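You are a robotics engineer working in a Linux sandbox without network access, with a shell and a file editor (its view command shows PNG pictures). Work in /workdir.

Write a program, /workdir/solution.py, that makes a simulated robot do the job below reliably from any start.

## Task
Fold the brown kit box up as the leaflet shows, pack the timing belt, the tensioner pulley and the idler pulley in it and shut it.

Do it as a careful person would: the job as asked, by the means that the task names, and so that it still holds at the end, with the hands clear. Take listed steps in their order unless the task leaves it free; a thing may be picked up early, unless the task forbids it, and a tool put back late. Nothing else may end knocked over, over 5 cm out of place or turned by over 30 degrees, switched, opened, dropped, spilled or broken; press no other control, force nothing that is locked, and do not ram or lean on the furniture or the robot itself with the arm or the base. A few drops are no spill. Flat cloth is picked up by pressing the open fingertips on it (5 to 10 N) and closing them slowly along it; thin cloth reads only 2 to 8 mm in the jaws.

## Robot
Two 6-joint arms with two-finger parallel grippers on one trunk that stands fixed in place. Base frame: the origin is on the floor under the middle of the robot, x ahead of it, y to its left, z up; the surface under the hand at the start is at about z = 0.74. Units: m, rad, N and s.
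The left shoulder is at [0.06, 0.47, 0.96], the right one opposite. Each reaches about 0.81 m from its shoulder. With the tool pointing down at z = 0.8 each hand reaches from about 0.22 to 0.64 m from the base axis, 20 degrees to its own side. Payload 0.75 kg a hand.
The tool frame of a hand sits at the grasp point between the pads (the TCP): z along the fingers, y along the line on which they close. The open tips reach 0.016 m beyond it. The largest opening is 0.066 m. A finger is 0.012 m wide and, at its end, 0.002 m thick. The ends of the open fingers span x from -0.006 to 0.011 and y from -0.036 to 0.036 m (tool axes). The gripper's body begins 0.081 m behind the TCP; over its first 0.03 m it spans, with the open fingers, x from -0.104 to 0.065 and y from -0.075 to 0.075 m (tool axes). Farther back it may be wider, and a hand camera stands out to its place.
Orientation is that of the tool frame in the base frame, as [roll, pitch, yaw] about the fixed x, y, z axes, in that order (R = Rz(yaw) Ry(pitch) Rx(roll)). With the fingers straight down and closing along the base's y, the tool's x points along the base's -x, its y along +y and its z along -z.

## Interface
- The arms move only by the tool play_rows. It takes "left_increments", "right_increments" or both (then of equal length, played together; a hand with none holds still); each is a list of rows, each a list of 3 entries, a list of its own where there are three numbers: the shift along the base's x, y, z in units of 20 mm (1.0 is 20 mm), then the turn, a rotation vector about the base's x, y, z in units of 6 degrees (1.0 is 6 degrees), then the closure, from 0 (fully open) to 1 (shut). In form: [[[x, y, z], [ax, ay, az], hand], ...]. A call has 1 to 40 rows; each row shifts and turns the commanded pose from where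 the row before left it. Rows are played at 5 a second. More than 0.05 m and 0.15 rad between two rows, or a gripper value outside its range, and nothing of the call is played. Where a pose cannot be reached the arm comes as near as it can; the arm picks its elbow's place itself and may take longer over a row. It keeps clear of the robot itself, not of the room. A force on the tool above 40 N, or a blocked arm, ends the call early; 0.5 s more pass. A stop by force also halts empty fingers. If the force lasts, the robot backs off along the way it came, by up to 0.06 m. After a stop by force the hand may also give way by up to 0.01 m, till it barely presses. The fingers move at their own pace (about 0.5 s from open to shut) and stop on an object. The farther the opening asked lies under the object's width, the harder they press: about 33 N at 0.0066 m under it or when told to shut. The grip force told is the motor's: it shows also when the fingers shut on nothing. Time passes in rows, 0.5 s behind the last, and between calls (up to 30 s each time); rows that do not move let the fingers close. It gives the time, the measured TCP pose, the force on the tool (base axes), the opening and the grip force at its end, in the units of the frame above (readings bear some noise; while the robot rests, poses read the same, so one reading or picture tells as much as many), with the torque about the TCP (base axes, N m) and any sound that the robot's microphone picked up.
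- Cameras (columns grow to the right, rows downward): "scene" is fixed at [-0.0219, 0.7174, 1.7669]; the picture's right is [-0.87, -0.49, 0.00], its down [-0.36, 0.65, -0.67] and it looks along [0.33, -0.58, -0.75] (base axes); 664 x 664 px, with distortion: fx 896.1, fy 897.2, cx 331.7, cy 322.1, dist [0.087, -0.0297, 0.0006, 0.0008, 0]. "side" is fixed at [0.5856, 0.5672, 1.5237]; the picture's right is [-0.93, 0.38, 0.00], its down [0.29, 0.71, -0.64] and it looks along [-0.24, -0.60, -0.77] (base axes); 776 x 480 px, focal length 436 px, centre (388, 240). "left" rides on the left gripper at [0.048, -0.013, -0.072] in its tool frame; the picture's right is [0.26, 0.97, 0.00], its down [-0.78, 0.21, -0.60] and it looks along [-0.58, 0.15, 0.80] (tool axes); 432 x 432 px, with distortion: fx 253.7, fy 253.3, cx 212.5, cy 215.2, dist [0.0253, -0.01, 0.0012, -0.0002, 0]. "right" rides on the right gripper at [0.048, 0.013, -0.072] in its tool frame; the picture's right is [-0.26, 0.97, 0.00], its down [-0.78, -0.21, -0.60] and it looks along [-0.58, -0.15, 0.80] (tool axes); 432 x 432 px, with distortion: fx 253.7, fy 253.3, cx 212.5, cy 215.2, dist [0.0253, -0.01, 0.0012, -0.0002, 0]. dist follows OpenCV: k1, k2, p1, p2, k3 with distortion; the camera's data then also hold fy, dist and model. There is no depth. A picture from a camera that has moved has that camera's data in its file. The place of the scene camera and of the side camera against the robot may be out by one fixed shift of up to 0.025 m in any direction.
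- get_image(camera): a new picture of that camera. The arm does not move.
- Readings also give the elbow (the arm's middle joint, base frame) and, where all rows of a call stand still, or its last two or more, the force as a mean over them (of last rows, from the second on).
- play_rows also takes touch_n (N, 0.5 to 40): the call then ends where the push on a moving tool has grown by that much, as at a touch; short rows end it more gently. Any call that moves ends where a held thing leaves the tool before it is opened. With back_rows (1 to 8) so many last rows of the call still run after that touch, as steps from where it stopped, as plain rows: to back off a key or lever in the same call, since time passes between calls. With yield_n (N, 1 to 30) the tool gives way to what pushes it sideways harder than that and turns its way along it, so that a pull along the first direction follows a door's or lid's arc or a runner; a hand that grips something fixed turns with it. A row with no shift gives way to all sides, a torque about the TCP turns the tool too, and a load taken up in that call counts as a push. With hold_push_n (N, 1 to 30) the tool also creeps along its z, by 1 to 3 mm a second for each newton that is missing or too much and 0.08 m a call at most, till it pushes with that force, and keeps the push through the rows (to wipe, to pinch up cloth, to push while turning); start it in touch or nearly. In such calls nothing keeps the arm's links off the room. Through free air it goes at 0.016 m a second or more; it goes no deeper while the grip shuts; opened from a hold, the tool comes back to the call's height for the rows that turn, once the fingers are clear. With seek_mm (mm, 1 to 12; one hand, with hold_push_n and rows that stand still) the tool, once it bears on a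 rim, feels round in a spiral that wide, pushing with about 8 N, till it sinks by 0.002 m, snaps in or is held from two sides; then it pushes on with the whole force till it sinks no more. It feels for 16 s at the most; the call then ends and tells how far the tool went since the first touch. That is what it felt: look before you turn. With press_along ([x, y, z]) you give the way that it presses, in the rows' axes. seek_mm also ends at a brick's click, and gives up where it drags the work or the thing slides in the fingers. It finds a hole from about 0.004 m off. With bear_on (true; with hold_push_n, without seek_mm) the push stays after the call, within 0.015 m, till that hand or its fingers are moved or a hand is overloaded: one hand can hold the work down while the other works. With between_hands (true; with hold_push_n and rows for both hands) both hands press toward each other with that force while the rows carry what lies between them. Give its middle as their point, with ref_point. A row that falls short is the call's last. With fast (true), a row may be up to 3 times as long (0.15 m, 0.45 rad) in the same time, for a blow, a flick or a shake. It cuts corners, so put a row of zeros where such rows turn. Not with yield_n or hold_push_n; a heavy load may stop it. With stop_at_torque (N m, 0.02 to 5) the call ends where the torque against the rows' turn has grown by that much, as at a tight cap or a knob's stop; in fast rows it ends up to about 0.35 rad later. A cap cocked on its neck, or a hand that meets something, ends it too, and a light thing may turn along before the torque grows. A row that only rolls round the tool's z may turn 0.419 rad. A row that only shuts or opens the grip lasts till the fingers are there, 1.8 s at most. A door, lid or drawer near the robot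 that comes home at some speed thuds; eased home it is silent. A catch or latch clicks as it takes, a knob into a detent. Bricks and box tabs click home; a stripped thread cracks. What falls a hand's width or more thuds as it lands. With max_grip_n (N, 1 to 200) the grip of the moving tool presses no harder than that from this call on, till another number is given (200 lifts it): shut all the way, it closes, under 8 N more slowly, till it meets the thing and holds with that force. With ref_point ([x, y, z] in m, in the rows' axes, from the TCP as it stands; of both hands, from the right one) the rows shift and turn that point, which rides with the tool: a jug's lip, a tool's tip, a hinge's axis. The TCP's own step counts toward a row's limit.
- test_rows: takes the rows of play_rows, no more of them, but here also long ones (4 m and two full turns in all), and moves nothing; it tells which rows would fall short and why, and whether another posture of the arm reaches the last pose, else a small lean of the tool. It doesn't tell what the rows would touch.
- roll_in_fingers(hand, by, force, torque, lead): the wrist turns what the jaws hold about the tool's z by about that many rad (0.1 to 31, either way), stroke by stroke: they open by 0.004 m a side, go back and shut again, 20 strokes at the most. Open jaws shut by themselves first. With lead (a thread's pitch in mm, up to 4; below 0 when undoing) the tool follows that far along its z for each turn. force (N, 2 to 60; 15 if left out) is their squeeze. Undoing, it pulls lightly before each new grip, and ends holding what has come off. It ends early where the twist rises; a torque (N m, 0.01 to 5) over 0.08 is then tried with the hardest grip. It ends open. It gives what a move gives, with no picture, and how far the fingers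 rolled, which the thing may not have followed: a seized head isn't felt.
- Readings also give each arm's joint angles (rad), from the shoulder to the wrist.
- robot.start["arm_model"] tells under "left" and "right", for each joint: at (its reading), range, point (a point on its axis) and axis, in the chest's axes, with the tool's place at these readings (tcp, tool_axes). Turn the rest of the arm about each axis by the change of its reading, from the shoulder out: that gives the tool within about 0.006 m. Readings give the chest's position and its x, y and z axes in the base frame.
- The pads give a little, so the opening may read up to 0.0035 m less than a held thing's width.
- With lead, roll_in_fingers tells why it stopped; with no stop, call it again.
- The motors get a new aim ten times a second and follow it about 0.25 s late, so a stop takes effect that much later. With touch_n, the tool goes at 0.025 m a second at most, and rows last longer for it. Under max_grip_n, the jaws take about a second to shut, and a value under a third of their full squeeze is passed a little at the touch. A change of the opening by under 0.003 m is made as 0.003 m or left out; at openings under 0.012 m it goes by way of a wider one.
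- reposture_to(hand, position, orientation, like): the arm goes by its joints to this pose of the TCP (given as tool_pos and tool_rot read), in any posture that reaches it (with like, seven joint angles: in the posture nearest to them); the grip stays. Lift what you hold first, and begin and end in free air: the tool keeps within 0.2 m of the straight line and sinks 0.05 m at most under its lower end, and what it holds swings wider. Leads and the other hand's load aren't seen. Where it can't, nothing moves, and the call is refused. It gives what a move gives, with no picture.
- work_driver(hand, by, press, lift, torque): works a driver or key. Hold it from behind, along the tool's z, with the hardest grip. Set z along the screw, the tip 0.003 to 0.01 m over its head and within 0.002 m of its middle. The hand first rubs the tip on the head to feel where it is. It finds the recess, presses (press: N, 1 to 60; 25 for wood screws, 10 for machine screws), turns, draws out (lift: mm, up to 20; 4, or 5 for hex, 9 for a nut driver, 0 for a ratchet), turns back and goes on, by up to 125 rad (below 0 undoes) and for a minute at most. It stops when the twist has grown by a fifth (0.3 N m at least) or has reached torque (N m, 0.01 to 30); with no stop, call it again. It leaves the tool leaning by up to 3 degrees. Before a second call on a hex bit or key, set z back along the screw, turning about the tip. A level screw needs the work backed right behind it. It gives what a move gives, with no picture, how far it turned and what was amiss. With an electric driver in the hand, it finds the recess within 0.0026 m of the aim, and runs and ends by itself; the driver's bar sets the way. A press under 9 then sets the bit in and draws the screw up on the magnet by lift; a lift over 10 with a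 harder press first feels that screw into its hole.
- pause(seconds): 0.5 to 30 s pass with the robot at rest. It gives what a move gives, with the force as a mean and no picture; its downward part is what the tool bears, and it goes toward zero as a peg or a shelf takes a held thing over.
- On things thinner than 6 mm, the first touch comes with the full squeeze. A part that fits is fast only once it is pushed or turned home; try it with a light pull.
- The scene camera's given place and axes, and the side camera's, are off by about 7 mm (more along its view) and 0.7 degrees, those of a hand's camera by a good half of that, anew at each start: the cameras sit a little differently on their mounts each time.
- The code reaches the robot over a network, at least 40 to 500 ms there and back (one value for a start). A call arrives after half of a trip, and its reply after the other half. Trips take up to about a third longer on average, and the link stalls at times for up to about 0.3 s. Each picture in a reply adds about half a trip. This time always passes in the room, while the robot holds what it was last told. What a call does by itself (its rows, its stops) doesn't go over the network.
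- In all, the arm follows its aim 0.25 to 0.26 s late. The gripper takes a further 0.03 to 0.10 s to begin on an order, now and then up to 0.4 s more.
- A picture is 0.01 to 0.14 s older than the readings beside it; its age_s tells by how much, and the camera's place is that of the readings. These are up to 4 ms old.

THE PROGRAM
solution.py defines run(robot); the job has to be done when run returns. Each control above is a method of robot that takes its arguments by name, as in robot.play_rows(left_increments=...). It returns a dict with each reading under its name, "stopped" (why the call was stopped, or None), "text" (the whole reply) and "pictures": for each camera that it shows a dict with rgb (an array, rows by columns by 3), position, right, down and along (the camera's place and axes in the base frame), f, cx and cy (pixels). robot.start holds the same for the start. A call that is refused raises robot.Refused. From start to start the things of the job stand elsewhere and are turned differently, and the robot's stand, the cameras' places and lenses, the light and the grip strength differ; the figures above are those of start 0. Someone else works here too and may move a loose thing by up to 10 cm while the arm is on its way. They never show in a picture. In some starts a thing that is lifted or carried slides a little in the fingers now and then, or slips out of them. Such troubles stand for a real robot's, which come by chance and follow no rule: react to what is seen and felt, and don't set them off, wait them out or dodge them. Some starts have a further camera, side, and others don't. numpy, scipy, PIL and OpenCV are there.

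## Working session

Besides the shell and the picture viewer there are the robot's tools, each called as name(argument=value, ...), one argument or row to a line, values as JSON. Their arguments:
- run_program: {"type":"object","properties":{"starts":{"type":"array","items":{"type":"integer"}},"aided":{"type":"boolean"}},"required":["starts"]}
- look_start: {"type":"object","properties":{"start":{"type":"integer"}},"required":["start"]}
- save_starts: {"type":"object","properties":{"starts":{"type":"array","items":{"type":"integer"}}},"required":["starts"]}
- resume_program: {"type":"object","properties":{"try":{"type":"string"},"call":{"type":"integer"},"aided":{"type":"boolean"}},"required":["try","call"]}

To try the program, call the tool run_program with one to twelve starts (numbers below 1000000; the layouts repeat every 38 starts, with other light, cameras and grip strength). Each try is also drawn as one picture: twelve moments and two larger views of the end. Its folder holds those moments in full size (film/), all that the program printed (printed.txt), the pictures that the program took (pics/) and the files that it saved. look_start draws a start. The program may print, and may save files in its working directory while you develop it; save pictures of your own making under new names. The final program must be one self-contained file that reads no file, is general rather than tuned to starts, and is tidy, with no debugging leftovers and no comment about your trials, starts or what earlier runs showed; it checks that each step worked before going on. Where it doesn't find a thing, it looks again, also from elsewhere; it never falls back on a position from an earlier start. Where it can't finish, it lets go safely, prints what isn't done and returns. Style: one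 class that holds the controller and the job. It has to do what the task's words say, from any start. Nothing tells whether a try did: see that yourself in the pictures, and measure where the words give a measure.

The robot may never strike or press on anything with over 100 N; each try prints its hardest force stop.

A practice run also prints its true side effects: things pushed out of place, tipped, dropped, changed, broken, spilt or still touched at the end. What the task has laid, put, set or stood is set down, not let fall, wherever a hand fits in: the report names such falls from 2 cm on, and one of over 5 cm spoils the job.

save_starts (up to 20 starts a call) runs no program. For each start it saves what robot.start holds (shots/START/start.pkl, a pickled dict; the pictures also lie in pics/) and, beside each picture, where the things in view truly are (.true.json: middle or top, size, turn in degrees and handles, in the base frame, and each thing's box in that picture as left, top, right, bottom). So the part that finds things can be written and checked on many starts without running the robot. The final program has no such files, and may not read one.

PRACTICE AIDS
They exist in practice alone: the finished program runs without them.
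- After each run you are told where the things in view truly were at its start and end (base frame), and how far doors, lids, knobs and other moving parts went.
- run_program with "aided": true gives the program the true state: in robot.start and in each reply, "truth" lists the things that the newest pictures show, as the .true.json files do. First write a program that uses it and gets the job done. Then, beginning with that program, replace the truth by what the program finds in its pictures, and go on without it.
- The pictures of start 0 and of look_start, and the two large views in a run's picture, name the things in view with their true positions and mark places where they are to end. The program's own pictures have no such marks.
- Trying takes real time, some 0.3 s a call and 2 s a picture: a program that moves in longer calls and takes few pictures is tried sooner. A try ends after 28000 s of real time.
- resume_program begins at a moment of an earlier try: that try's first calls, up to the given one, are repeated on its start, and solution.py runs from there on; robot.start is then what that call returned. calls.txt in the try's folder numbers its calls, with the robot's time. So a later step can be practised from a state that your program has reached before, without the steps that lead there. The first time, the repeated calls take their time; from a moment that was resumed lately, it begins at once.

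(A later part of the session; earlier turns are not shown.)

```bash
cd /workdir && cat src/00_head.py src/10_arm.py
```

```text
"""Folds the kit box up, packs the belt and the two pulleys in it and shuts it."""
import re
from contextlib import suppress
from typing import NamedTuple

import cv2
import numpy as np
from scipy.spatial.transform import Rotation

HANDS = ("left", "right")
BENCH = 0.74
UP = np.array([0.0, 0.0, 1.0])
MM = 0.001

# The arms: shoulder, links, and how far each joint trails its command.
SHOULDER = {"left": np.array([0.06, 0.47, 0.96]), "right": np.array([0.06, -0.47, 0.96])}
UPPER_ARM, CRANK, FOREARM, HAND = 0.3059, 0.1974, 0.300, 0.1997
JOINT_LAG = np.array([5.4, 2.7, 2.6, 1.3, 1.3, 3.8]) * 1e-3
JOINT_STIFFNESS = np.array([250.0, 265.0, 227.0, 40.0, 40.0, 20.0])
OPENING = 0.066
TIP = np.array([0.0025, 0.0, 0.016])

# How far a fixed camera may be out (shift, turn), and a hand's (shift and turn on the tool, six joints, shoulder).
ERROR_SIZES = np.repeat([0.02, 0.015], 3), np.repeat([0.006, 0.01, 0.012, 0.03, 0.002], 3)
# The left hand's views of the blank, mirrored for the right one: place, lean of the fingers, roll.
SURVEY = (((-0.04, 0.16, 0.07), (0.0, -0.1), 0.0), ((-0.02, 0.12, 0.01), (0.0, -0.5), 1.3),
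          ((-0.09, 0.14, 0.03), (-0.3, -0.3), 0.6), ((0.00, 0.13, 0.00), (0.4, -0.1), -0.9),
          ((-0.03, 0.10, 0.03), (0.1, -0.3), -1.8), ((-0.05, 0.12, 0.01), (0.2, -0.1), -3.1))
# Its views in search of a part: place and roll.
SEARCH = ((0.40, 0.40, 1.0, 0), (0.42, 0.48, 0.94, 1.4), (0.54, 0.35, 0.99, 0), (0.30, 0.38, 0.99, 0), (0.52, 0.52, 0.95, 0),
          (0.40, 0.12, 1.02, 0))

# The blank, in mm.  Box frame: u across, v from the front wall to the lid, w up.
CARD = 3.0
HALF = [(0, -193.4), (90.8, -193.4), (93.8, -146.3), (93.8, -139.6), (99, -139.6), (99, -148.9),
        (132.6, -148.9), (143, -128), (143, -88.2), (144.7, -88.2), (144.7, 88.2), (143, 88.2),
        (143, 124.6), (132.8, 144.9), (94, 144.9), (105, 151), (118, 165), (132, 189), (132, 291.2),
        (92, 306.8), (92, 312.6), (87.5, 312.6), (75.8, 352.8), (0, 352.8)]
OUTLINE = [(u, v, 0) for u, v in HALF] + [(-u, v, 0) for u, v in HALF[::-1]]
RIM = [((0, -193.4), (32, -193.4)), ((91, -191), (93.3, -151)), ((102, -148.9), (130, -148.9)),
       ((134.5, -145), (142, -130)), ((142.9, -125), (142.9, -92)), ((144.7, -85), (144.7, 85)),
       ((142.9, 92), (142.9, 121)), ((142, 126.5), (134.5, 141.5)), ((130, 144.9), (103, 144.9)),
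       ((132, 192), (132, 289)), ((130, 292), (96, 305.3)), ((86.5, 316), (76.5, 350.5)),
       ((72, 352.8), (0, 352.8))]


U, V, W = np.eye(3)
NEAR, FAR = -1, 1


def panel_table():
    """For each panel: the one it hangs on, a point of its crease, the way out from there, its corners when flat."""
    def both(*half):
        return [*half, *((-u, v) for u, v in half[::-1])]

    panels = {"base": (None, (0, -93.1), (0, 1), both((96.5, -91.6), (96.5, 91.6))),
              "front wall": ("base", (0, -91.6), (0, -1), both((98, -139.6), (98, -91.6))),
              "wall top": ("front wall", (0, -139.6), (0, -1), both((93.8, -146.3), (93.8, -139.6))),
              "inner wall": ("wall top", (0, -146.3), (0, -1), both((90.8, -193.4), (93.8, -146.3))),
              "back wall": ("base", (0, 91.6), (0, 1), both((98, 91.6), (98, 139.6))),
              "lid": ("back wall", (0, 139.6), (0, 1), both((92, 139.6), (92, 312.6))),
              "flap": ("lid", (0, 312.6), (0, 1), both((87.5, 312.6), (75.8, 352.8)))}
    for s in (NEAR, FAR):
        for name, parent, crease, out, corners in (
                ("side", "base", (96.5, 0), (1, 0), [(96.5, -88.2), (144.7, -88.2), (144.7, 88.2), (96.5, 88.2)]),
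                ("front ear", ("side", s), (121, -88.2), (0, -1),
                 [(99, -148.9), (132.6, -148.9), (143, -128), (143, -88.2), (99, -88.2)]),
                ("back ear", ("side", s), (121, 88.2), (0, 1),
                 [(99, 88.2), (143, 88.2), (143, 124.6), (132.8, 144.9), (99, 144.9)]),
                ("wing", "lid", (92, 226), (1, 0), [(92, 145), (105, 151), (118, 165), (132, 189), (132, 291.2), (92, 306.8)])):
            panels[name, s] = (parent, (s * crease[0], crease[1]), (s * out[0], out[1]),
                               [(s * u, v) for u, v in corners][::s])
    return {name: (parent, np.array([*crease, CARD / 2]), np.array([*out, 0.0]), np.array(corners))
            for name, (parent, crease, out, corners) in panels.items()}


PANELS = panel_table()
ROLLED = {"front wall": 89.5, "wall top": 81, "inner wall": 98,
          **{(name, k): 90 for name in ("side", "front ear") for k in (NEAR, FAR)}}
EDGE_WEIGHT, CHANGE_COST = 2.5, 15.0


class Part(NamedTuple):
    """A thing to pack: the hand on whose side it lies, its width and length (m), and the grip that it takes (N)."""
    hand: str
    width: float
    length: float
    grip: float


BELT, TENSIONER, IDLER = "timing belt", "tensioner pulley", "idler pulley"
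PARTS = {BELT: Part("left", 0.043, 0.137, 14), TENSIONER: Part("right", 0.054, 0.054, 25),
         IDLER: Part("right", 0.048, 0.048, 25)}
PART_HEIGHT, SLEEVE, RING = 0.022, 0.090, (0.0115, 0.0208)


def unit(v):
    v = np.asarray(v, float)
    return v / np.linalg.norm(v)


def cos_sin(degrees):
    return np.cos(np.radians(degrees)), np.sin(np.radians(degrees))


def blend(keys, steps):
    """The values on the way from the first of these keys through the others, in so many steps each."""
    keys = np.array(keys, float)
    return [a + (b - a) * k / steps for a, b in zip(keys, keys[1:]) for k in range(1, steps + 1)]


def climb(score, x, ways, steps):
    """Raises a score by steps of these sizes along these ways."""
    best = score(x)
    for step in steps:
        for way in ways:
            for sign in (1, -1):
                while (new := score(x + sign * step * way)) > best:
                    x, best = x + sign * step * way, new
    return x


def turn(rotvec):
    return cv2.Rodrigues(np.asarray(rotvec, float))[0]


def rotvec(R):
    return Rotation.from_matrix(R).as_rotvec()


def rot_z(a):
    c, s = np.cos(a), np.sin(a)
    return np.array([[c, -s, 0], [s, c, 0], [0, 0, 1.0]])


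def rot_y(a):
    c, s = np.cos(a), np.sin(a)
    return np.array([[c, 0, s], [0, 1.0, 0], [-s, 0, c]])


def tool_axes(fingers, closing):
    """The tool's orientation, from the way that its fingers point and the line on which they close."""
    z = unit(fingers)
    y = unit(np.asarray(closing, float) - z * (z @ closing))
    return np.column_stack([np.cross(y, z), y, z])


class Pose(NamedTuple):
    """Where a tool is to be, how hard it is to push there (N) and, if that is to change, its opening."""
    p: np.ndarray
    R: np.ndarray
    push: np.ndarray = np.zeros(3)
    gap: float = None

    def shifted(self, by):
        return self._replace(p=self.p + by)

    def drawn_back(self, by):
        return self.shifted(-by * self.R[:, 2])

    def turned(self, Q, centre):
        return self._replace(p=centre + Q @ (self.p - centre), R=Q @ self.R)


class Trouble(Exception):
    """A step didn't work."""


class KitBoxJob:
    def __init__(self, robot):
        self.robot, self.mishaps = robot, (Trouble, robot.Refused)
        self.reading = dict(robot.start)
        self.command, self.goal, self.aim, self.slack, self.trim = {}, {}, {}, {}, {}
        self.gap, self.unsure = {h: OPENING for h in HANDS}, set()
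        self.fixed = [c for c in ("scene", "side") if c in robot.start["pictures"]]
        self.errors = {c: np.zeros(15 if c in HANDS else 6) for c in (*HANDS, *self.fixed)}
        self.card_colour = {c: (0.66, 150) for c in self.errors}
        self.box = None
        self.sense, self.front, self.back = 1, "right", "left"
        self.folds = {name: 0.0 for name in PANELS}
        self.sightings, self.pins, self.locked, self.packed, self.clicks = [], {}, set(), set(), 0

    # ---------------------------------------------------------------- kinematics

    @staticmethod
    def forward(hand, q):
        upper = rot_z(q[0]) @ rot_y(q[1] + CRANK)
        fore = rot_z(q[0]) @ rot_y(q[1] + q[2])
        R = fore @ rot_z(q[3]) @ rot_y(q[4]) @ rot_z(q[5])
        return SHOULDER[hand] + upper[:, 2] * UPPER_ARM + fore[:, 2] * FOREARM + R[:, 2] * HAND, R

    @staticmethod
    def inverse(hand, p, R):
        """The joint angles for a pose; the arm points at a wrist place that it cannot reach."""
        w = p - R[:, 2] * HAND - SHOULDER[hand]
        bend = np.arccos(np.clip((w @ w - UPPER_ARM ** 2 - FOREARM ** 2) / (2 * UPPER_ARM * FOREARM), -1, 1))
        waist = np.arctan2(w[1], w[0])
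        lean = (np.arctan2(np.hypot(w[0], w[1]), w[2])
                - np.arctan2(FOREARM * np.sin(bend), UPPER_ARM + FOREARM * np.cos(bend)))
        M = (rot_z(waist) @ rot_y(lean + bend)).T @ R
        return np.array([waist, lean - CRANK, bend + CRANK, np.arctan2(M[1, 2], M[0, 2]),
                         np.arccos(np.clip(M[2, 2], -1, 1)), np.arctan2(M[2, 1], -M[2, 0])])

    def jacobian(self, hand, q):
        p = self.forward(hand, q)[0]
        return np.column_stack([(self.forward(hand, q + d)[0] - p) / 1e-5 for d in np.eye(6) * 1e-5])

    def read_pose(self, hand):
        return (np.array(self.reading[hand + "_tool_pos"]),
                Rotation.from_euler("xyz", self.reading[hand + "_tool_rot"]).as_matrix())

    def joints(self, hand):
        return self.inverse(hand, *self.read_pose(hand))

    def corrected(self, hand, q, errors=None):
        """Where the tool truly is when its joints read q."""
        e = self.errors[hand] if errors is None else errors
        p, R = self.forward(hand, q + e[6:12])
        return p + e[12:15], R

    def pose(self, hand):
        return self.corrected(hand, self.joints(hand))

    def joints_for(self, hand, p, R):
        e = self.errors[hand]
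        return self.inverse(hand, p - e[12:15], R) - e[6:12]

    # -------------------------------------------------------------------- motion

    def note(self, reply):
        self.reading.update(reply)
        self.clicks += sum(line.count("click") for line in re.findall("heard: .*", reply.get("text") or ""))
        return reply

    def reset(self, hand):
        """Brings an arm to its resting pose and posture, from where its commands are known exactly."""
        p, R = self.rest_pose(hand)
        self.note(self.robot.reposture_to(hand=hand, position=p.tolist(), like=list(self.robot.start[hand + "_joint angles"]),
                                          orientation=Rotation.from_matrix(R).as_euler("xyz").tolist()))
        self.command[hand], self.goal[hand], self.aim[hand] = (p, R), Pose(*self.pose(hand)), self.joints(hand)
        self.slack[hand], self.trim[hand] = np.zeros(6), np.zeros(3)
        self.unsure.discard(hand)

    @staticmethod
    def rest_pose(hand):
        return SHOULDER[hand] * [0, 1, 0] + [0.33, 0, 0.98], tool_axes(-UP, [0, 1, 0])

    @staticmethod
    def sag(q):
        """How far each joint gives way to the arm's weight."""
        fore = rot_y(q[1] + q[2])
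        wrist = fore @ rot_z(q[3])
        lever = np.cross(UP, (wrist @ rot_y(q[4]))[:, 2])
        return 1e-3 * np.array([0, 17.3 * np.sin(q[1] + CRANK) + 9.7 * fore[0, 2] + 2.8 * lever[1], 11.3 * fore[0, 2],
                                6.5 * lever @ fore[:, 2], 3.9 * lever @ wrist[:, 1], 0])

    def command_for(self, hand, pose):
        """What to command for a pose, against sag and friction and to push as hard as it says."""
        q = self.joints_for(hand, pose.p + self.trim[hand], pose.R)
        self.slack[hand] = np.clip(self.slack[hand] + (q - self.aim[hand]) / 0.001, -1, 1)
        self.goal[hand], self.aim[hand] = pose._replace(gap=None), q
        self.gap[hand] = self.gap[hand] if pose.gap is None else pose.gap
        lead = self.jacobian(hand, q).T @ pose.push / JOINT_STIFFNESS - self.sag(q)
        return self.forward(hand, q + lead + self.slack[hand] * (JOINT_LAG + 0.44 * np.abs(lead)))

    def rows_for(self, ways):
        """The rows for ways of poses, {hand: [Pose, ...]}, and for each row the index of the pose it leads to."""
        rows, index = {hand: [] for hand in ways}, []
        for i in range(max(map(len, ways.values()))):
            steps = {}
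            for hand, way in ways.items():
                (p0, R0), (p, R) = self.command[hand], self.command_for(hand, way[min(i, len(way) - 1)])
                steps[hand], self.command[hand] = (p - p0, rotvec(R @ R0.T)), (p, R)
            n = 1 + int(max(max(np.linalg.norm(d) / 0.045, np.linalg.norm(w) / 0.145) for d, w in steps.values()))
            index += [i] * n
            for hand, (d, w) in steps.items():
                closure = float(np.clip(1 - self.gap[hand] / OPENING, 0, 1))
                rows[hand] += [[(d / n / 0.02).tolist(), (w / n / np.radians(6)).tolist(), closure]] * n
        return rows, index

    def play(self, ways, retries=3, **options):
        """Plays ways of poses, and goes on where card has only brushed both fingers."""
        ways = {hand: [pose._replace(gap=self.gap[hand]) if pose.gap is None and i == 0 else pose
                       for i, pose in enumerate(way)] for hand, way in ways.items()}
        rows, index = self.rows_for(ways)
        for first in range(0, len(index), 40):
            reply = self.note(self.robot.play_rows(**{h + "_increments": r[first:first + 40] for h, r in rows.items()},
                                                   **options))
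            if reply["stopped"] or "out of reach" in reply["text"]:
                break
        else:
            return
        row = re.search(r"row (\d+)", reply["text"])
        done = index[min(first + (int(row[1]) - 1 if row else 0), len(index) - 1)]
        for hand in HANDS if reply["stopped"] else ways:
            self.aim[hand] = self.joints(hand)
            self.command[hand] = self.forward(hand, self.aim[hand] - self.sag(self.aim[hand]))
            self.unsure.add(hand)
        for hand in ways:
            self.goal[hand] = Pose(*self.pose(hand))
        if "left the tool" not in str(reply["stopped"]) or not retries:
            raise Trouble(reply["stopped"] or "a pose is out of reach")
        rest = {hand: way[min(done, len(way) - 1):] for hand, way in ways.items()}
        self.play({**{hand: [self.goal[hand]] for hand in HANDS}, **rest}, retries - 1, **options)

    def between(self, hand, poses, step):
        """The way from the hand's goal through these poses, cut into rows."""
        p0, R0 = self.goal[hand][:2]
        way = []
        for p, R, *rest in poses:
            w = rotvec(R @ R0.T)
            n = int(max(1, np.ceil(np.linalg.norm(p - p0) / step), np.ceil(np.linalg.norm(w) / 0.12)))
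            way += [Pose(p0 + (p - p0) * k / n, turn(w * k / n) @ R0, *rest) for k in range(1, n + 1)]
            p0, R0 = p, R
        return way

    def move(self, hand, *poses, step=0.025, **options):
        self.play({hand: self.between(hand, poses, step)}, **options)

    def move_both(self, step=0.025, **ways):
        self.play({hand: self.between(hand, way, step) for hand, way in ways.items()})

    def swing(self, hand, p, R):
        """The way to a pose by the joints, for long turns in free air."""
        start, goal = self.joints_for(hand, *self.goal[hand][:2]), self.joints_for(hand, p, R)
        n = int(np.ceil(np.abs((goal - start) / [0.05, 0.05, 0.06, 0.07, 0.07, 0.09]).max())) + 1
        return [self.corrected(hand, start + (goal - start) * k / n) for k in range(1, n + 1)]

    def learn(self, hand, gain=0.7):
        """In free air: takes the hand's miss into the moves to come."""
        p, R = self.pose(hand)
        miss = self.goal[hand].p - p
        if hand in self.unsure:
            self.command[hand] = self.command[hand][0] - miss, R @ self.goal[hand].R.T @ self.command[hand][1]
            self.unsure.remove(hand)
        else:
            self.trim[hand] = np.clip(self.trim[hand] + gain * miss, -0.005, 0.005)

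    def set_grip(self, hand, gap, **options):
        self.play({hand: [self.goal[hand]._replace(gap=gap)] * 2}, **options)

    def opening(self, hand):
        return self.reading[hand + "_finger_gap"]

    def wait(self, seconds):
        self.note(self.robot.pause(seconds=seconds))
```

```bash
cd /workdir && cat src/70_job.py src/90_dev.py src/99_run.py
```

```text
    # -------------------------------------------------------------------- the job

    def achieve(self, aim, done, step, *args, watch=(), touched=(), tries=3):
        """Does a step and looks at the box, till that shows the step done or, with nothing to show, it ran through."""
        for _ in range(tries):
            former, through = dict(self.folds), True
            try:
                step(*args)
            except self.mishaps as trouble:
                print(f"Trouble on the way to {aim}: {trouble}.")
                self.let_go()
                through = False
            self.fit_box(self.overlook(), former, watch, touched)
            if done() if done else through:
                return
        raise Trouble(f"could not {aim}")

    def fold(self, panel, least, step, *args, **options):
        """Does a step till a panel stands at an angle of at least so many degrees."""
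        def attempt():
            if self.folds["front wall"] < 8 and not self.is_at(self.bench_pose(), 3):
                self.place_blank()
            step(*args)

        name = panel if isinstance(panel, str) else ("near " if panel[1] == NEAR else "far ") + panel[0]
        self.achieve(f"fold the {name}", lambda: self.folds[panel] >= least, attempt, watch=(panel,), **options)

    def is_at(self, pose, latitude=1):
        return np.all(np.abs(self.box - pose) < np.multiply((0.01, 0.012, 0.05), latitude))

    def is_rolled(self):
        return self.folds["front wall"] > 82 and self.folds["wall top"] + self.folds["inner wall"] > 140

    def is_shut(self):
        return self.folds["back wall"] > 82 and self.folds["back wall"] + self.folds["lid"] > 176

    def place_blank(self):
        if not self.is_at(self.bench_pose()):
            gains = iter((1, 1.2, 1.6, 2, 2, 2, 2, 2))
            self.achieve("slide the blank into place", lambda: self.is_at(self.bench_pose()),
                         lambda: self.slide_blank(next(gains)), tries=8)

    def lay_out(self):
        for hand in HANDS:
            self.reset(hand)
        self.achieve("find the blank", None, self.survey, 0.19)
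        self.achieve("clear the bench", None, self.clear_bench, tries=10)
        self.place_blank()
        self.achieve("measure the blank", None, self.survey, 0.10)

    def fold_tray(self):
        for k in (NEAR, FAR):
            ears = ("front ear", k), ("back ear", k)
            self.fold(ears[0], 14, self.pick_up_ear, k, tries=6)
            self.fold(("side", k), 14, self.lift_side, k, touched=ears[:1])
            self.fold(("side", k), 76, self.sweep_side, k, touched=ears)
        for k in (FAR, NEAR):
            self.fold(("front ear", k), 68, self.turn_ear, k)
        for k in (FAR, NEAR):
            self.fold(("back ear", k), 68, self.sweep_ear, k)
        self.fold("front wall", 8, self.lift_front)
        self.achieve("lock the front wall", lambda: self.clicks >= 2, self.lock_front,
                     watch=("front wall", "wall top", "inner wall"), tries=4)
        self.locked.update(ROLLED)
        self.folds.update(ROLLED)

    def fold_lid(self):
        self.fold("back wall", 28, self.raise_back, touched=("lid",))
        for k in (NEAR, FAR):
            self.fold(("wing", k), 65, self.turn_wing, k)
        for k in (FAR, NEAR):
            try:
                self.fold(("wing", k), 87, self.pinch_wing, k, tries=2)
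            except Trouble:
                self.fold(("wing", k), 80, self.pinch_wing, k, tries=2)
        self.fold("flap", 52, self.bend_flap)

    def fill(self):
        for name in PARTS:
            self.achieve(f"pack the {name}", lambda: name in self.packed, self.pack, name, touched=("back wall", "lid"), tries=12)

    def shut(self):
        self.achieve("shut the lid", self.is_shut, self.shut_lid, watch=("back wall", "lid", "flap"))

    def work(self):
        stages = [("laying the blank out", self.lay_out), ("folding the sides, ears and front wall", self.fold_tray),
                  ("folding the back wall, wings and flap", self.fold_lid), ("packing the parts", self.fill),
                  ("shutting the lid", self.shut)]
        for done, (_, stage) in enumerate(stages):
            try:
                stage()
            except self.mishaps as trouble:
                self.let_go()
                print(f"Gave up: {trouble}. Not done: {'; '.join(name for name, _ in stages[done:])}.")
                return
        print("The box is folded, packed and shut.")


import pickle, base64, zlib, copy, sys, traceback
np.set_printoptions(precision=1, suppress=True, linewidth=200)
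SHORT = {'front wall':'fw','wall top':'wt','inner wall':'iw','back wall':'bw','lid':'lid','flap':'flap','side':'s','front ear':'fe','back ear':'be','wing':'w'}
def short(n): return SHORT[n] if isinstance(n, str) else SHORT[n[0]] + 'NF'[n[1] > 0]
STATE = None; CHEAT = False; STOP = None; PROBE = ()
class Stop(Exception): pass
class Dev(KitBoxJob):
    def __init__(s, robot):
        s.truth = {}; s.piclog = []; s.count = 0; s.skip = 0; s.depth = 0; s.logf = open('log.txt', 'w'); s.stepname = ''
        super().__init__(robot if 'scene' in robot.start.get('pictures', {}) else type('R', (), {'start': dict(robot.start, pictures={'scene': 0}), 'Refused': robot.Refused}))
        s.robot = robot; s.reading = dict(robot.start); s.note(robot.start)
    def log(s, *a): print(*a, file=s.logf, flush=True)
    def note(s, r):
        if r.get('truth'):
            for t in s.truth.values(): t['stale'] = t.get('stale', 0) + 1
        for t in r.get('truth') or []: s.truth[t['name'].replace('brown kit box ', '')] = dict(t)
        w, l, b = (s.truth.get(n) for n in ('back wall', 'lid', 'brown kit box'))
        if l and b and not l.get('stale') and (not w or w.get('stale')):
            yaw = np.radians(b['yaw']); d = (np.array(l['centre']) - b['centre']) * 1e3; a = np.radians(l['now'])
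            s.truth['back wall'] = dict(now=np.degrees(np.arctan2(d[2], d[:2] @ [-np.sin(yaw), np.cos(yaw)] - 91.6) - np.arctan2(86.5 * np.sin(a), 48 + 86.5 * np.cos(a))), centre=[0, 0, 0], derived=True)
        ex = [l for l in (r.get('text') or '').split('\n') if l and not l.startswith(('t:', 'left_', 'right_', 'chest ', 'left joints allow', 'right joints allow', 'truth', 'stops so far'))]
        if ex: s.log('   >>', ' | '.join(ex)[:120])
        return super().note(r)
    def look(s, name):
        g = s.robot.get_image
        class Rb:
            def get_image(_, camera):
                r = g(camera=camera); s.note({'truth': r.get('truth')}); return r
        rb = s.robot; s.robot = Rb()
        try: return super().look(name)
        finally: s.robot = rb
    def state(s):
        return copy.deepcopy({k: {h: tuple(g) for h, g in v.items()} if k == 'goal' else v for k, v in s.__dict__.items() if k not in ('robot', 'sightings', 'piclog', 'reading', 'truth', 'logf', 'skip', 'depth', 'mishaps')})
    def mark(s, tag):
        s.note(s.robot.pause(seconds=0.5))
        pickle.dump((s.reading['t'], s.state()), open(f'state_{tag}.pkl', 'wb'))
    def restore(s):
        s.__dict__.update(pickle.loads(zlib.decompress(base64.b64decode(STATE)))); s.sightings = []
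        s.goal = {h: Pose(*g) for h, g in s.goal.items()}; s.skip, s.count = s.count, 0
    def tname(s, n):
        if isinstance(n, str): return {'flap': 'lid flap'}.get(n, n)
        return ('left ' if n[1] * s.sense < 0 else 'right ') + {'wing': 'lid wing'}.get(n[0], n[0])
    def true(s, n, age=3):
        t = s.truth.get(s.tname(n), {}); return t.get('now', np.nan) if t.get('stale', 0) <= age else np.nan
    def true_box(s):
        b = s.truth.get('brown kit box')
        if not b or s.box is None: return None
        t = np.array([*b['centre'][:2], np.radians(b['yaw'])]); t[2] = s.box[2] + (t[2] - s.box[2] + np.pi) % (2 * np.pi) - np.pi
        if not hasattr(s, 'off'): s.off = (s.box - t) * [1, 1, 0]
        return t + s.off
    def reset(s, hand):
        if s.count >= s.skip: super().reset(hand)
    def survey(s, h):
        super().survey(h); s.__dict__.pop('off', None); s.true_box(); s.log('survey', s.box * [1e3, 1e3, 57.3], getattr(s, 'off', np.zeros(3)) * 1e3)
        for n in HANDS: s.log('  ', n, s.errors[n] * 1e3)
        pickle.dump([(b, [{k: v for k, v in p.items() if k != 'colours'} for p in P]) for b, P in s.sightings], open('survey.pkl', 'wb'))
    def achieve(s, aim, done, step, *args, **k):
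        if s.depth: return super().achieve(aim, done, step, *args, **k)
        s.count += 1
        if s.count <= s.skip: return
        if STOP and s.count > STOP: raise Stop()
        s.count -= 1; s.mark(s.count + 1); s.count += 1; s.stepname = step.__name__
        if s.stepname == 'attempt': c = dict(zip(step.__code__.co_freevars, (x.cell_contents for x in step.__closure__))); s.stepname = c['step'].__name__ + str(list(c['args']))
        s.log(f"{s.count} {s.stepname} {' '.join(map(str, args))} t={s.reading['t']:.0f}")
        s.depth += 1
        try: super().achieve(aim, done, step, *args, **k)
        finally: s.depth -= 1
    def let_go(s):
        s.log('   TROUBLE', sys.exc_info()[1], [f.name + ':' + str(f.lineno) for f in traceback.extract_tb(sys.exc_info()[2])][1:4]); super().let_go()
    def play(s, ways, retries=3, **o):
        try: super().play(ways, retries, **o)
        finally:
            f = sys._getframe(1)
            while f.f_code.co_name in ('move', 'go', 'move_both', 'set_grip', 'approach', 'grip_card', 'release_card'): f = f.f_back
            if s.box is not None and f.f_code.co_name not in ('survey', 'overlook', 'rise', 'find_part', 'play', 'park'):
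                o = f'      .{f.f_code.co_name}:{f.f_lineno}'
                for h in ways: o += f" {'FB'[h == s.back]}{s.fingertip(h)} e{s.local(s.pose(h)[0]) - s.local(s.goal[h][0])} F{np.round(np.array(s.reading[h + '_contact_force']) @ s.box_axes(s.box[2])).astype(int)} g{s.opening(h) * 1e3:.1f}"
                s.log(o, s.truthline(0))
    def truthline(s, age=3):
        t = s.true_box()
        if t is None: return ''
        return f"| box {np.round(s.local([*t[:2], BENCH])[:2]).astype(int)} {np.degrees(t[2] - s.box[2]) * s.sense:.0f} " + ' '.join(f'{short(n)}{s.true(n, age):.0f}' for n in list(PANELS)[1:] if abs(s.true(n, age)) > 1.5)
    def fit_box(s, pictures, former, watch, touched):
        before = s.state(); t = s.true_box()
        s.piclog.append(dict(pictures=[{k: v for k, v in p.items() if k != 'colours'} for p in pictures], watch=watch, touched=touched, former=former, state=before, box=t, folds={n: s.true(n) for n in list(PANELS)[1:]}, step=f'{s.count} {s.stepname}'))
        if CHEAT:
            s.log('   true', s.truthline()); s.box = t
            s.folds.update({n: s.true(n) for n in list(PANELS)[1:] if np.isfinite(s.true(n))})
        else:
            was = s.box; super().fit_box(pictures, former, watch, touched); watch = watch + touched; now, s.box = s.box, was; d = np.r_[s.local([*now[:2], BENCH])[:2], np.degrees(now[2] - was[2]) * s.sense]; s.box = now
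            s.log('   seen', d.round().astype(int), ' '.join(f'{short(n)}{a:.0f}' + (f'({s.true(n):.0f})' if abs(s.true(n) - a) > 3 else '') for n, a in s.folds.items() if n in watch or abs(a - former[n]) > 3 or abs(s.true(n) - a) > 5), s.truthline().split(']')[0][6:])
    def match_part(s, name, picture, centre, span):
        score, place = super().match_part(name, picture, centre, span); t = s.truth.get(name)
        s.log(f"      match {name} {picture['name']} {score:.2f}", np.array(place) * [1e3, 1e3, 57.3], (np.array(place[:2]) - t['centre'][:2] - s.off[:2]) * 1e3 if t else '')
        return score, place
def run(robot):
    s = Dev(robot)
    if STATE: s.restore()
    try: experiment(s) if 'experiment' in globals() else s.work()
    except Stop: s.look('scene'); s.count -= 1; s.mark('stop')
    finally: pickle.dump(s.piclog, open('pics.pkl', 'wb'))
    print('steps', s.count)


def run(robot):
    KitBoxJob(robot).work()
```

```bash
cd /workdir && cat src/20_cam.py src/25_track.py src/27_items.py
```

```text
    # ------------------------------------------------------------------- cameras

    def look(self, name):
        """A new picture, freed of distortion; a hand's camera comes with the arm's joints and its place on the tool."""
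        shot = self.robot.get_image(camera=name)["pictures"][name]
        lens = np.array([[shot["f"], 0, shot["cx"]], [0, shot.get("fy", shot["f"]), shot["cy"]], [0, 0, 1]])
        distortion = np.zeros(5) if shot.get("dist") is None else np.array(shot["dist"], float)
        picture = dict(name=name, lens=lens, rgb=cv2.undistort(np.ascontiguousarray(shot["rgb"]), lens, distortion),
                       position=np.array(shot["position"]), axes=np.column_stack([shot["right"], shot["down"], shot["along"]]))
        if name in HANDS:
            p, R = self.read_pose(name)
            picture.update(joints=self.joints(name), position=R.T @ (picture["position"] - p), axes=R.T @ picture["axes"])
        return picture

    def viewpoint(self, picture, errors=None):
        name = picture["name"]
        e = self.errors[name] if errors is None else errors
        position, axes = picture["position"] + e[:3], turn(e[3:6]) @ picture["axes"]
        if name in HANDS:
            p, R = self.corrected(name, picture["joints"], e)
            return p + R @ position, R @ axes
        return position, axes

    def project(self, picture, points, view=None):
        """Pixels of points in the base frame; those behind the camera land far outside the picture."""
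        position, axes = view or self.viewpoint(picture)
        seen = (points - position) @ axes @ picture["lens"].T
        return seen[..., :2] / np.maximum(seen[..., 2:], 0.005) + 1e4 * (seen[..., 2:] < 0)

    @staticmethod
    def sample(image, pixels, outside=np.nan):
        pixels = pixels.astype(np.float32)
        return cv2.remap(image, pixels[..., 0], pixels[..., 1], cv2.INTER_LINEAR,
                         borderMode=cv2.BORDER_CONSTANT, borderValue=(outside,) * 4)

    @staticmethod
    def colours(picture):
        """Per pixel: the brightness, and how brown it is, each blurred a little."""
        if "colours" not in picture:
            rgb = cv2.GaussianBlur(picture["rgb"].astype(np.float32), (0, 0), 0.7)
            picture["colours"] = rgb.max(2), rgb[..., 0] - 1.25 * rgb[..., 2], rgb
        return picture["colours"]

    def box_axes(self, yaw):
        """u points away from the robot whichever way round the blank lies, so the frame may be left-handed."""
        return rot_z(yaw) * [self.sense, 1, 1]

    def world(self, points, box=None):
        """Points of the box frame (mm) in the base frame (m)."""
        x, y, yaw = self.box if box is None else box
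        return np.asarray(points, float) * MM @ self.box_axes(yaw).T + [x, y, BENCH]

    def local(self, points):
        return (np.asarray(points) - [self.box[0], self.box[1], BENCH]) @ self.box_axes(self.box[2]) / MM

    def heading(self, direction):
        return self.box_axes(self.box[2]) @ np.asarray(direction, float)

    def rotation(self, axis, degrees):
        """A turn about an axis of the box frame, in the base frame."""
        return turn(self.heading(axis) * self.sense * np.radians(degrees))

    def placements(self, folds=None):
        """For each panel the turn and shift that take its flat points to where they are at these folds."""
        folds = {**self.folds, **(folds or {})}
        placed = {}
        for name, (parent, crease, out, _) in PANELS.items():
            R, t = placed.get(parent, (np.eye(3), np.zeros(3)))
            fold = turn(np.cross(out, W) * np.radians(folds[name]))
            placed[name] = R @ fold, t + R @ (crease - fold @ crease)
        return placed

    # ------------------------------------------------------------ the flat blank

    def card_evidence(self, picture):
        """Per pixel: +1 on card, -1 on the bench and the like, 0 on blue print and where it is too dark to tell."""
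        bright, _, rgb = self.colours(picture)
        r, g, b = (rgb + 2).transpose(2, 0, 1)
        card_warmth, card_bright = self.card_colour[picture["name"]]
        warmth = np.log(r / b)
        greenness = np.log(g / b) / np.maximum(warmth, 0.05)
        card = np.clip((warmth - card_warmth + 0.24) / 0.1, -1, 1)
        card = np.where((card > 0) & ((greenness < 0.35) | (greenness > 0.8)), -1, card)
        lit = np.clip((bright / card_bright - 0.3) / np.where(card > 0, 0.4, 0.15), 0, 1)
        return (card * lit * (warmth > card_warmth - 1.15)).astype(np.float32)

    def find_blank(self):
        """The pose (x, y, yaw) at which the flat blank best covers the card that the fixed cameras see."""
        cell, half = 0.004, 100
        xs, ys = (np.arange(low - cell * half, high + cell * half, cell) for low, high in ((0.2, 0.7), (-0.45, 0.45)))
        plane = np.stack([*np.meshgrid(xs, ys), np.full((len(ys), len(xs)), BENCH + CARD * MM)], -1)
        evidence = sum(self.sample(self.card_evidence(p), self.project(p, plane), 0) for p in map(self.look, self.fixed))

        def match(yaw):
            shape = np.zeros((2 * half + 1,) * 2, np.uint8)
            corners = self.world(OUTLINE, (0, 0, yaw))[:, :2] / cell + half
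            cv2.fillPoly(shape, [np.round(corners * 16).astype(np.int32)], 1, shift=4)
            template = 2.0 * shape - cv2.dilate(shape, np.ones((11, 11), np.uint8))
            score = cv2.matchTemplate(evidence, template.astype(np.float32), cv2.TM_CCORR)
            row, column = np.unravel_index(score.argmax(), score.shape)
            return score[row, column], xs[column + half], ys[row + half], yaw

        yaw = max(map(match, np.radians(np.arange(-180, 180, 4))))[3]
        return np.array(max(map(match, yaw + np.radians(np.arange(-2, 3))))[1:])

    def locate_blank(self):
        """Finds the flat blank, and gives its front to the hand on whose side that lies."""
        self.box = self.find_blank()
        self.sense, self.front, self.back = (1, "right", "left") if np.cos(self.box[2]) > 0 else (-1, "left", "right")
        return self.box

    @staticmethod
    def rim_points():
        """Points along the flat blank's rim, and the outward direction at each."""
        points, outward = [], []
        for a, b in np.array(RIM, float):
            along = unit(b - a)
            for u, v in np.linspace(a, b, max(2, int(np.linalg.norm(b - a) / 6))):
                points += [(s * u, v, CARD) for s in (1, -1)]
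                outward += [(s * along[1], -along[0], 0) for s in (1, -1)]
        return np.array(points), np.array(outward)

    def trace_rim(self, picture, box, view, radius):
        """Where the card ends, within so many pixels of the rim: (points of the rim, their pixels, its normal there)."""
        bright, brown, _ = self.colours(picture)
        points, outward = self.rim_points()
        facing = (outward @ self.box_axes(box[2]).T * (view[0] - self.world(points, box))).sum(1) > 0
        points = points - np.outer(facing, UP * CARD / 2)
        pixel, beyond, along = (self.project(picture, self.world(points + d, box), view)
                                for d in (0, outward, np.cross(UP, outward)))
        normal = (along - pixel)[:, ::-1] * [1, -1]
        normal /= np.linalg.norm(normal, axis=1, keepdims=True) + 1e-9
        normal *= np.sign(((beyond - pixel) * normal).sum(1))[:, None]
        offsets = np.arange(-radius - 4, radius + 4.01, 0.5)
        line = pixel[:, None] + normal[:, None] * offsets[:, None]
        profile, light = self.sample(brown, line), self.sample(bright, line)
        drop = np.nan_to_num(profile[:, 6:-10] - profile[:, 10:-6])
        i, k = np.arange(len(points)), drop[:, 1:-1].argmax(1) + 1
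        curve = np.minimum(drop[i, k - 1] - 2 * drop[i, k] + drop[i, k + 1], -1e-6)
        offset = offsets[k + 8] + np.clip(0.25 * (drop[i, k - 1] - drop[i, k + 1]) / curve, -1, 1)
        seen = (drop[i, k] > 12) & (light[i, k + 16] > 0.33 * light[i, k]) & (profile[i, k + 16] < 0.4 * profile[i, k])
        return points[seen], (pixel + normal * offset[:, None])[seen], normal[seen]

    # --------------------------------------------------------------- calibration

    def survey(self, height):
        """Looks at the flat blank from both hands at about that height, to learn where they truly are."""
        for hand in HANDS:
            self.park(hand)
        before = self.locate_blank()
        pictures = [self.look(name) for name in self.fixed]
        middle = np.clip(self.world((0, 60, 0), before), (0.38, -0.04, 0), (0.44, 0.04, 1))
        for hand, m in (("right", -1), ("left", 1)):
            self.gap[hand] = OPENING
            for place, lean, roll in SURVEY:
                R = tool_axes((lean[0], m * lean[1], -1), (-np.sin(m * roll), np.cos(roll), 0))
                self.go(hand, self.within_reach(hand, Pose(middle + np.multiply(place, (1, m, 1)) + height * UP, R)))
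                pictures.append(self.look(hand))
            self.park(hand)
        if np.abs(self.world(OUTLINE, self.locate_blank()) - self.world(OUTLINE, before)).max() > 0.018:
            raise Trouble("the blank has moved")
        self.sightings.append((self.box, pictures))
        self.calibrate()
        for hand in HANDS:
            self.goal[hand] = Pose(*self.corrected(hand, self.aim[hand]))

    def calibrate(self):
        """Fits the errors of all cameras and joints, and the blank's poses, to the pictures of all surveys together:
        first roughly by the card's area, then finely by its rim."""
        x = np.concatenate([*self.errors.values(), *(box for box, _ in self.sightings)])
        parts = np.split(np.arange(len(x)), np.cumsum([len(e) for e in self.errors.values()] + [3] * len(self.sightings)))
        own, poses = dict(zip(self.errors, parts)), parts[len(self.errors):-1]
        views = [(picture, np.r_[pose, own[picture["name"]]])
                 for pose, (_, pictures) in zip(poses, self.sightings) for picture in pictures]
        rim, outward = self.rim_points()
        band = rim[::2] + outward[::2] * np.arange(-26, 27, 4)[:, None, None]
        evidence = [self.card_evidence(picture) for picture, _ in views]

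        def cover(x):
            seen = sum(self.sample(card, self.project(p, self.world(band, x[i[:3]]), self.viewpoint(p, x[i[3:]])), 0)
                       for (p, i), card in zip(views, evidence))
            return seen[:7].sum() - seen[7:].sum()

        axes = np.eye(len(x))
        ways = [*axes[poses[-1]] * [[1], [1], [4]]]
        if len(poses) == 1:
            ways += [way for name, i in own.items() for way in (3 * axes[i[9:12]] if name in HANDS else axes[i[:2]])]
        x = climb(cover, x, ways, MM * np.array([12, 12, 6, 6, 3, 3]))
        doubt = np.concatenate([ERROR_SIZES[name in HANDS] for name in own] + [np.ones(3 * len(poses))])
        for radius in (12, 12, 8, 6, 4, 3, 3, 3):
            normal, pull, counts = np.diag(0.25 / doubt ** 2), -0.25 * x / doubt ** 2, dict.fromkeys(own, 0)
            for picture, i in views:
                points, pixels, across = self.trace_rim(picture, x[i[:3]], self.viewpoint(picture, x[i[3:]]), radius)
                miss, *nudged = [((self.project(picture, self.world(points, y[:3]), self.viewpoint(picture, y[3:])) - pixels)
                                  * across).sum(1) for y in x[i] + np.eye(len(i) + 1, len(i), -1) * 1e-5]
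                slope = (np.array(nudged) - miss) / 1e-5
                weight = 25 / max(len(miss), 25) / (1 + (3 * miss / radius) ** 2)
                normal[np.ix_(i, i)] += slope * weight @ slope.T
                pull[i] -= slope * weight @ miss
                counts[picture["name"]] += np.sum(np.abs(miss) < 1.5) >= 20
            x = x + np.linalg.solve(normal, pull)
        if min(counts[hand] for hand in HANDS) < 4:
            self.sightings.pop()
            raise Trouble("the hands' cameras don't see the blank's rim")
        self.errors, self.box = {name: x[i] for name, i in own.items()}, x[poses[-1]]
        self.sightings = [(x[i], pictures) for i, (_, pictures) in zip(poses, self.sightings)]
        for name in own:
            self.learn_colour([picture for picture in self.sightings[-1][1] if picture["name"] == name])

    def learn_colour(self, pictures):
        """Notes how warm and how bright the card looks to the camera that took these pictures."""
        inside = self.world(np.stack([*np.meshgrid(range(-80, 81, 10), range(-180, 301, 10)), np.zeros((49, 17))], -1))
        rgb = np.concatenate([self.sample(self.colours(p)[2], self.project(p, inside), 0)[self.sample(
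            self.card_evidence(p), self.project(p, inside), 0) > 0.5] for p in pictures])
        if len(rgb) > 50:
            self.card_colour[pictures[0]["name"]] = np.median(np.log(rgb[:, 0] / rgb[:, 2])), np.median(rgb[:, 0])

    # --------------------------------------------------------- following the box

    def edge_evidence(self, picture):
        """Per pixel: how clear an edge there is, and which way it runs, as the tensor's entries xx, xy and yy."""
        light = np.log(self.colours(picture)[0] + 0.25 * self.card_colour[picture["name"]][1])
        gy, gx = np.gradient(light)
        tensor = np.dstack([gx * gx, gx * gy, gy * gy]) / (gx * gx + gy * gy + 0.04 ** 2)[..., None]
        return cv2.GaussianBlur(tensor.astype(np.float32), (0, 0), 1.2)

    def agreement_with(self, pictures):
        """A function of the box's pose and folds: how well its silhouette and its edges agree with these pictures."""
        views = [(p, self.viewpoint(p), self.card_evidence(p), self.edge_evidence(p)) for p in pictures]
        slabs, rims = [], []
        for *_, corners in PANELS.values():
            slabs.append(np.array([(u, v, w) for u, v in corners for w in (0, CARD)]))
            rim = [corners[0]] + [point for a, b in zip(corners, np.roll(corners, -1, 0))
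                                  for point in blend([a, b], int(np.ceil(np.linalg.norm(b - a) / 5)))]
            rims.append(np.c_[rim, np.full(len(rim), CARD / 2)])
        cuts = np.cumsum([len(points) for points in slabs + rims])[:-1]
        joined = np.concatenate([np.arange(len(rim)) < len(rim) - 1 for rim in rims])[:-1]

        def agreement(box, folds):
            placed = list(self.placements(folds).values())
            points = self.world(np.concatenate([p @ R.T + t for p, (R, t) in zip(slabs + rims, placed * 2)]), box)
            total = 0.0
            for picture, view, card, edges in views:
                pixels = self.project(picture, points, view).astype(np.float32)
                shape = np.zeros(card.shape, np.uint8)
                for slab in np.split(np.round(pixels * 16).astype(np.int32), cuts)[:len(slabs)]:
                    cv2.fillConvexPoly(shape, cv2.convexHull(slab), 1, shift=4)
                rim = pixels[cuts[len(slabs) - 1]:]
                dx, dy = np.diff(rim, axis=0).T
                xx, xy, yy = self.sample(edges, (rim[None, 1:] + rim[None, :-1]) / 2, 0)[0].T
                across = ((xx - yy) * (dy * dy - dx * dx) - 4 * xy * dx * dy) / (np.hypot(dx, dy) + 0.5)
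                total += cv2.mean(card, shape)[0] * cv2.countNonZero(shape) + EDGE_WEIGHT * across @ joined
            return total

        return agreement

    def fit_box(self, pictures, former, watch, touched):
        """Finds the box's pose and folds in the pictures.  A fold lies near what is expected or what it was; one
        that the step has touched may be farther off, and a watched one at any angle."""
        agreement, names = self.agreement_with(pictures), list(PANELS)[1:]
        units = np.r_[MM, MM, 0.007, np.ones(len(names))]
        expected, unchanged = (np.r_[self.box, [folds[name] for name in names]] / units for folds in (self.folds, former))
        doubt, limit = np.array([(np.inf, np.inf)] * 3 + [(12, 180) if name in watch else (12, 45) if name in touched
                                                         else (3, 12) for name in names]).T
        lowest = np.r_[[-np.inf] * 3, [-75 if "ear" in name[0] else -3 for name in names]]
        axes = dict(zip(["x", "y", "yaw", *names], np.eye(len(units))))
        shifts = [axes["x"], axes["y"], axes["yaw"],
                  axes["yaw"] + 0.7 * (np.cos(self.box[2]) * axes["x"] + np.sin(self.box[2]) * axes["y"])]
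        loose = [name for name in names if (name in watch + touched or abs(self.folds[name]) > 2) and name not in self.locked]
        turns = [axes[name] for name in loose]
        turns += [axes[name] - 0.75 * axes[PANELS[name][0]] for name in loose if PANELS[name][0] in loose]

        def score(x):
            change = np.minimum(np.abs(x - expected), np.abs(x - unchanged))
            if np.any(change > limit) or np.any(x < lowest):
                return -np.inf
            return agreement(x[:3] * units[:3], dict(zip(names, x[3:]))) - CHANGE_COST * np.log1p((change / doubt) ** 2).sum()

        def refined(x):
            for _ in range(2):
                for name in watch + touched:
                    x = max([x] + [x + axes[name] * (angle - x @ axes[name]) for angle in range(-72, 125, 3)], key=score)
                x = climb(score, x, shifts + turns, (8, 4, 2, 1))
            return x

        x = refined(max((climb(score, x, shifts, (30, 15, 15, 8, 4, 2)) for x in (expected, unchanged)), key=score))
        if np.hypot(*(x - expected)[:2]) > 15:
            # A shift along the box can pass for a fold of its lid, and the other way round.
            along = np.r_[rot_z(x[2] * units[2])[:2, 1], np.zeros(len(x) - 2)]
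            start = np.r_[x[:3], expected[3:]] - along * (along @ (x - expected))
            x = max([x] + [refined(start + shift * along) for shift in range(-105, 106, 30)], key=score)
        x = climb(score, x, shifts + turns, (1, 0.5, 0.5))
        self.box = x[:3] * units[:3]
        self.folds.update(zip(names, x[3:]))

    # ------------------------------------------------------------ finding the parts

    def match_part(self, name, picture, centre, span):
        """The best match for a part's colour and shape, seen from above, in a region: (score, (x, y, yaw))."""
        cell, half = 0.0015, 42
        xs, ys = (c + cell * np.arange(-int(s / cell) - half, int(s / cell) + half + 1) for c, s in zip(centre, span))
        plane = np.stack([*np.meshgrid(xs, ys), np.full((len(ys), len(xs)), BENCH + PART_HEIGHT)], -1)
        r, g, b = (self.sample(self.colours(picture)[2], self.project(picture, plane), 0) + 10).transpose(2, 0, 1)
        x, y = np.meshgrid(*[cell * np.arange(-half, half + 1)] * 2)

        def scores(tint, depth):
            shape, near = np.clip(0.5 + depth / cell, 0, 1).astype(np.float32), (depth > -0.011).astype(np.float32)
            shape = (shape - shape.sum() / near.sum()) * near
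            total, squares = (cv2.matchTemplate(t, near, cv2.TM_CCORR) for t in (tint, tint ** 2))
            spread = np.maximum(squares - total ** 2 / near.sum(), 0.012 * near.sum())
            return cv2.matchTemplate(tint, shape, cv2.TM_CCORR) / np.sqrt(spread * (shape ** 2).sum())

        if name == BELT:
            blue = cv2.morphologyEx(np.clip(2 * np.log(b / r) - 0.2, 0, 1), cv2.MORPH_CLOSE, np.ones((7, 7)))

            def sleeve(yaw):
                along, across = x * np.cos(yaw) + y * np.sin(yaw), y * np.cos(yaw) - x * np.sin(yaw)
                score = scores(blue, np.minimum(SLEEVE / 2 - np.abs(along), PARTS[BELT].width / 2 - np.abs(across)))
                row, column = np.unravel_index(score.argmax(), score.shape)
                return score[row, column], (xs[column + half], ys[row + half], yaw)

            yaw = max(map(sleeve, np.radians(np.arange(-90, 90, 12))))[1][2]
            return max(map(sleeve, yaw + np.radians(np.arange(-8, 9, 2))))

        radius = np.hypot(x, y)
        orange = np.clip((np.log(r / g) - 0.4 * np.abs(np.log(g / b)) - 0.08) / 0.45, 0, 1)
        score = scores(orange, np.minimum(RING[1] - radius, radius - RING[0]))
        for _ in range(3):
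            row, column = np.unravel_index(score.argmax(), score.shape)
            window = np.s_[row:row + 2 * half + 1, column:column + 2 * half + 1]
            ring, rim = g[window][np.abs(radius - 0.016) < 0.001], r[window][np.abs(radius - 0.023) < 0.001]
            black_rim = np.median(rim) < 1.29 * np.median(ring)
            if black_rim == (name == IDLER):
                return score[row, column], (xs[column + half], ys[row + half], 0.0)
            cv2.circle(score, (int(column), int(row)), 26, 0, -1)
        return 0.0, (*centre, 0.0)

    def find_part(self, name):
        """Where a part lies, as the cameras see it from afar; its hand looks from more places if need be."""
        hand = PARTS[name].hand
        m = np.sign(SHOULDER[hand][1])
        for x, y, z, roll in SEARCH:
            self.rise(hand, self.safe_height(hand))
            self.gap[hand] = OPENING
            self.go(hand, Pose(np.array([x, m * y, z]), rot_z(-m * roll) @ tool_axes((0.15, 0, -1), V)))
            for camera in (hand, *self.fixed):
                score, place = self.match_part(name, self.look(camera), (0.5, m * 0.27), (0.28, 0.41))
                if score > (0.74 if camera == hand else 0.7):
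                    return np.array(place)
        raise Trouble(f"the {name} isn't to be seen")
```

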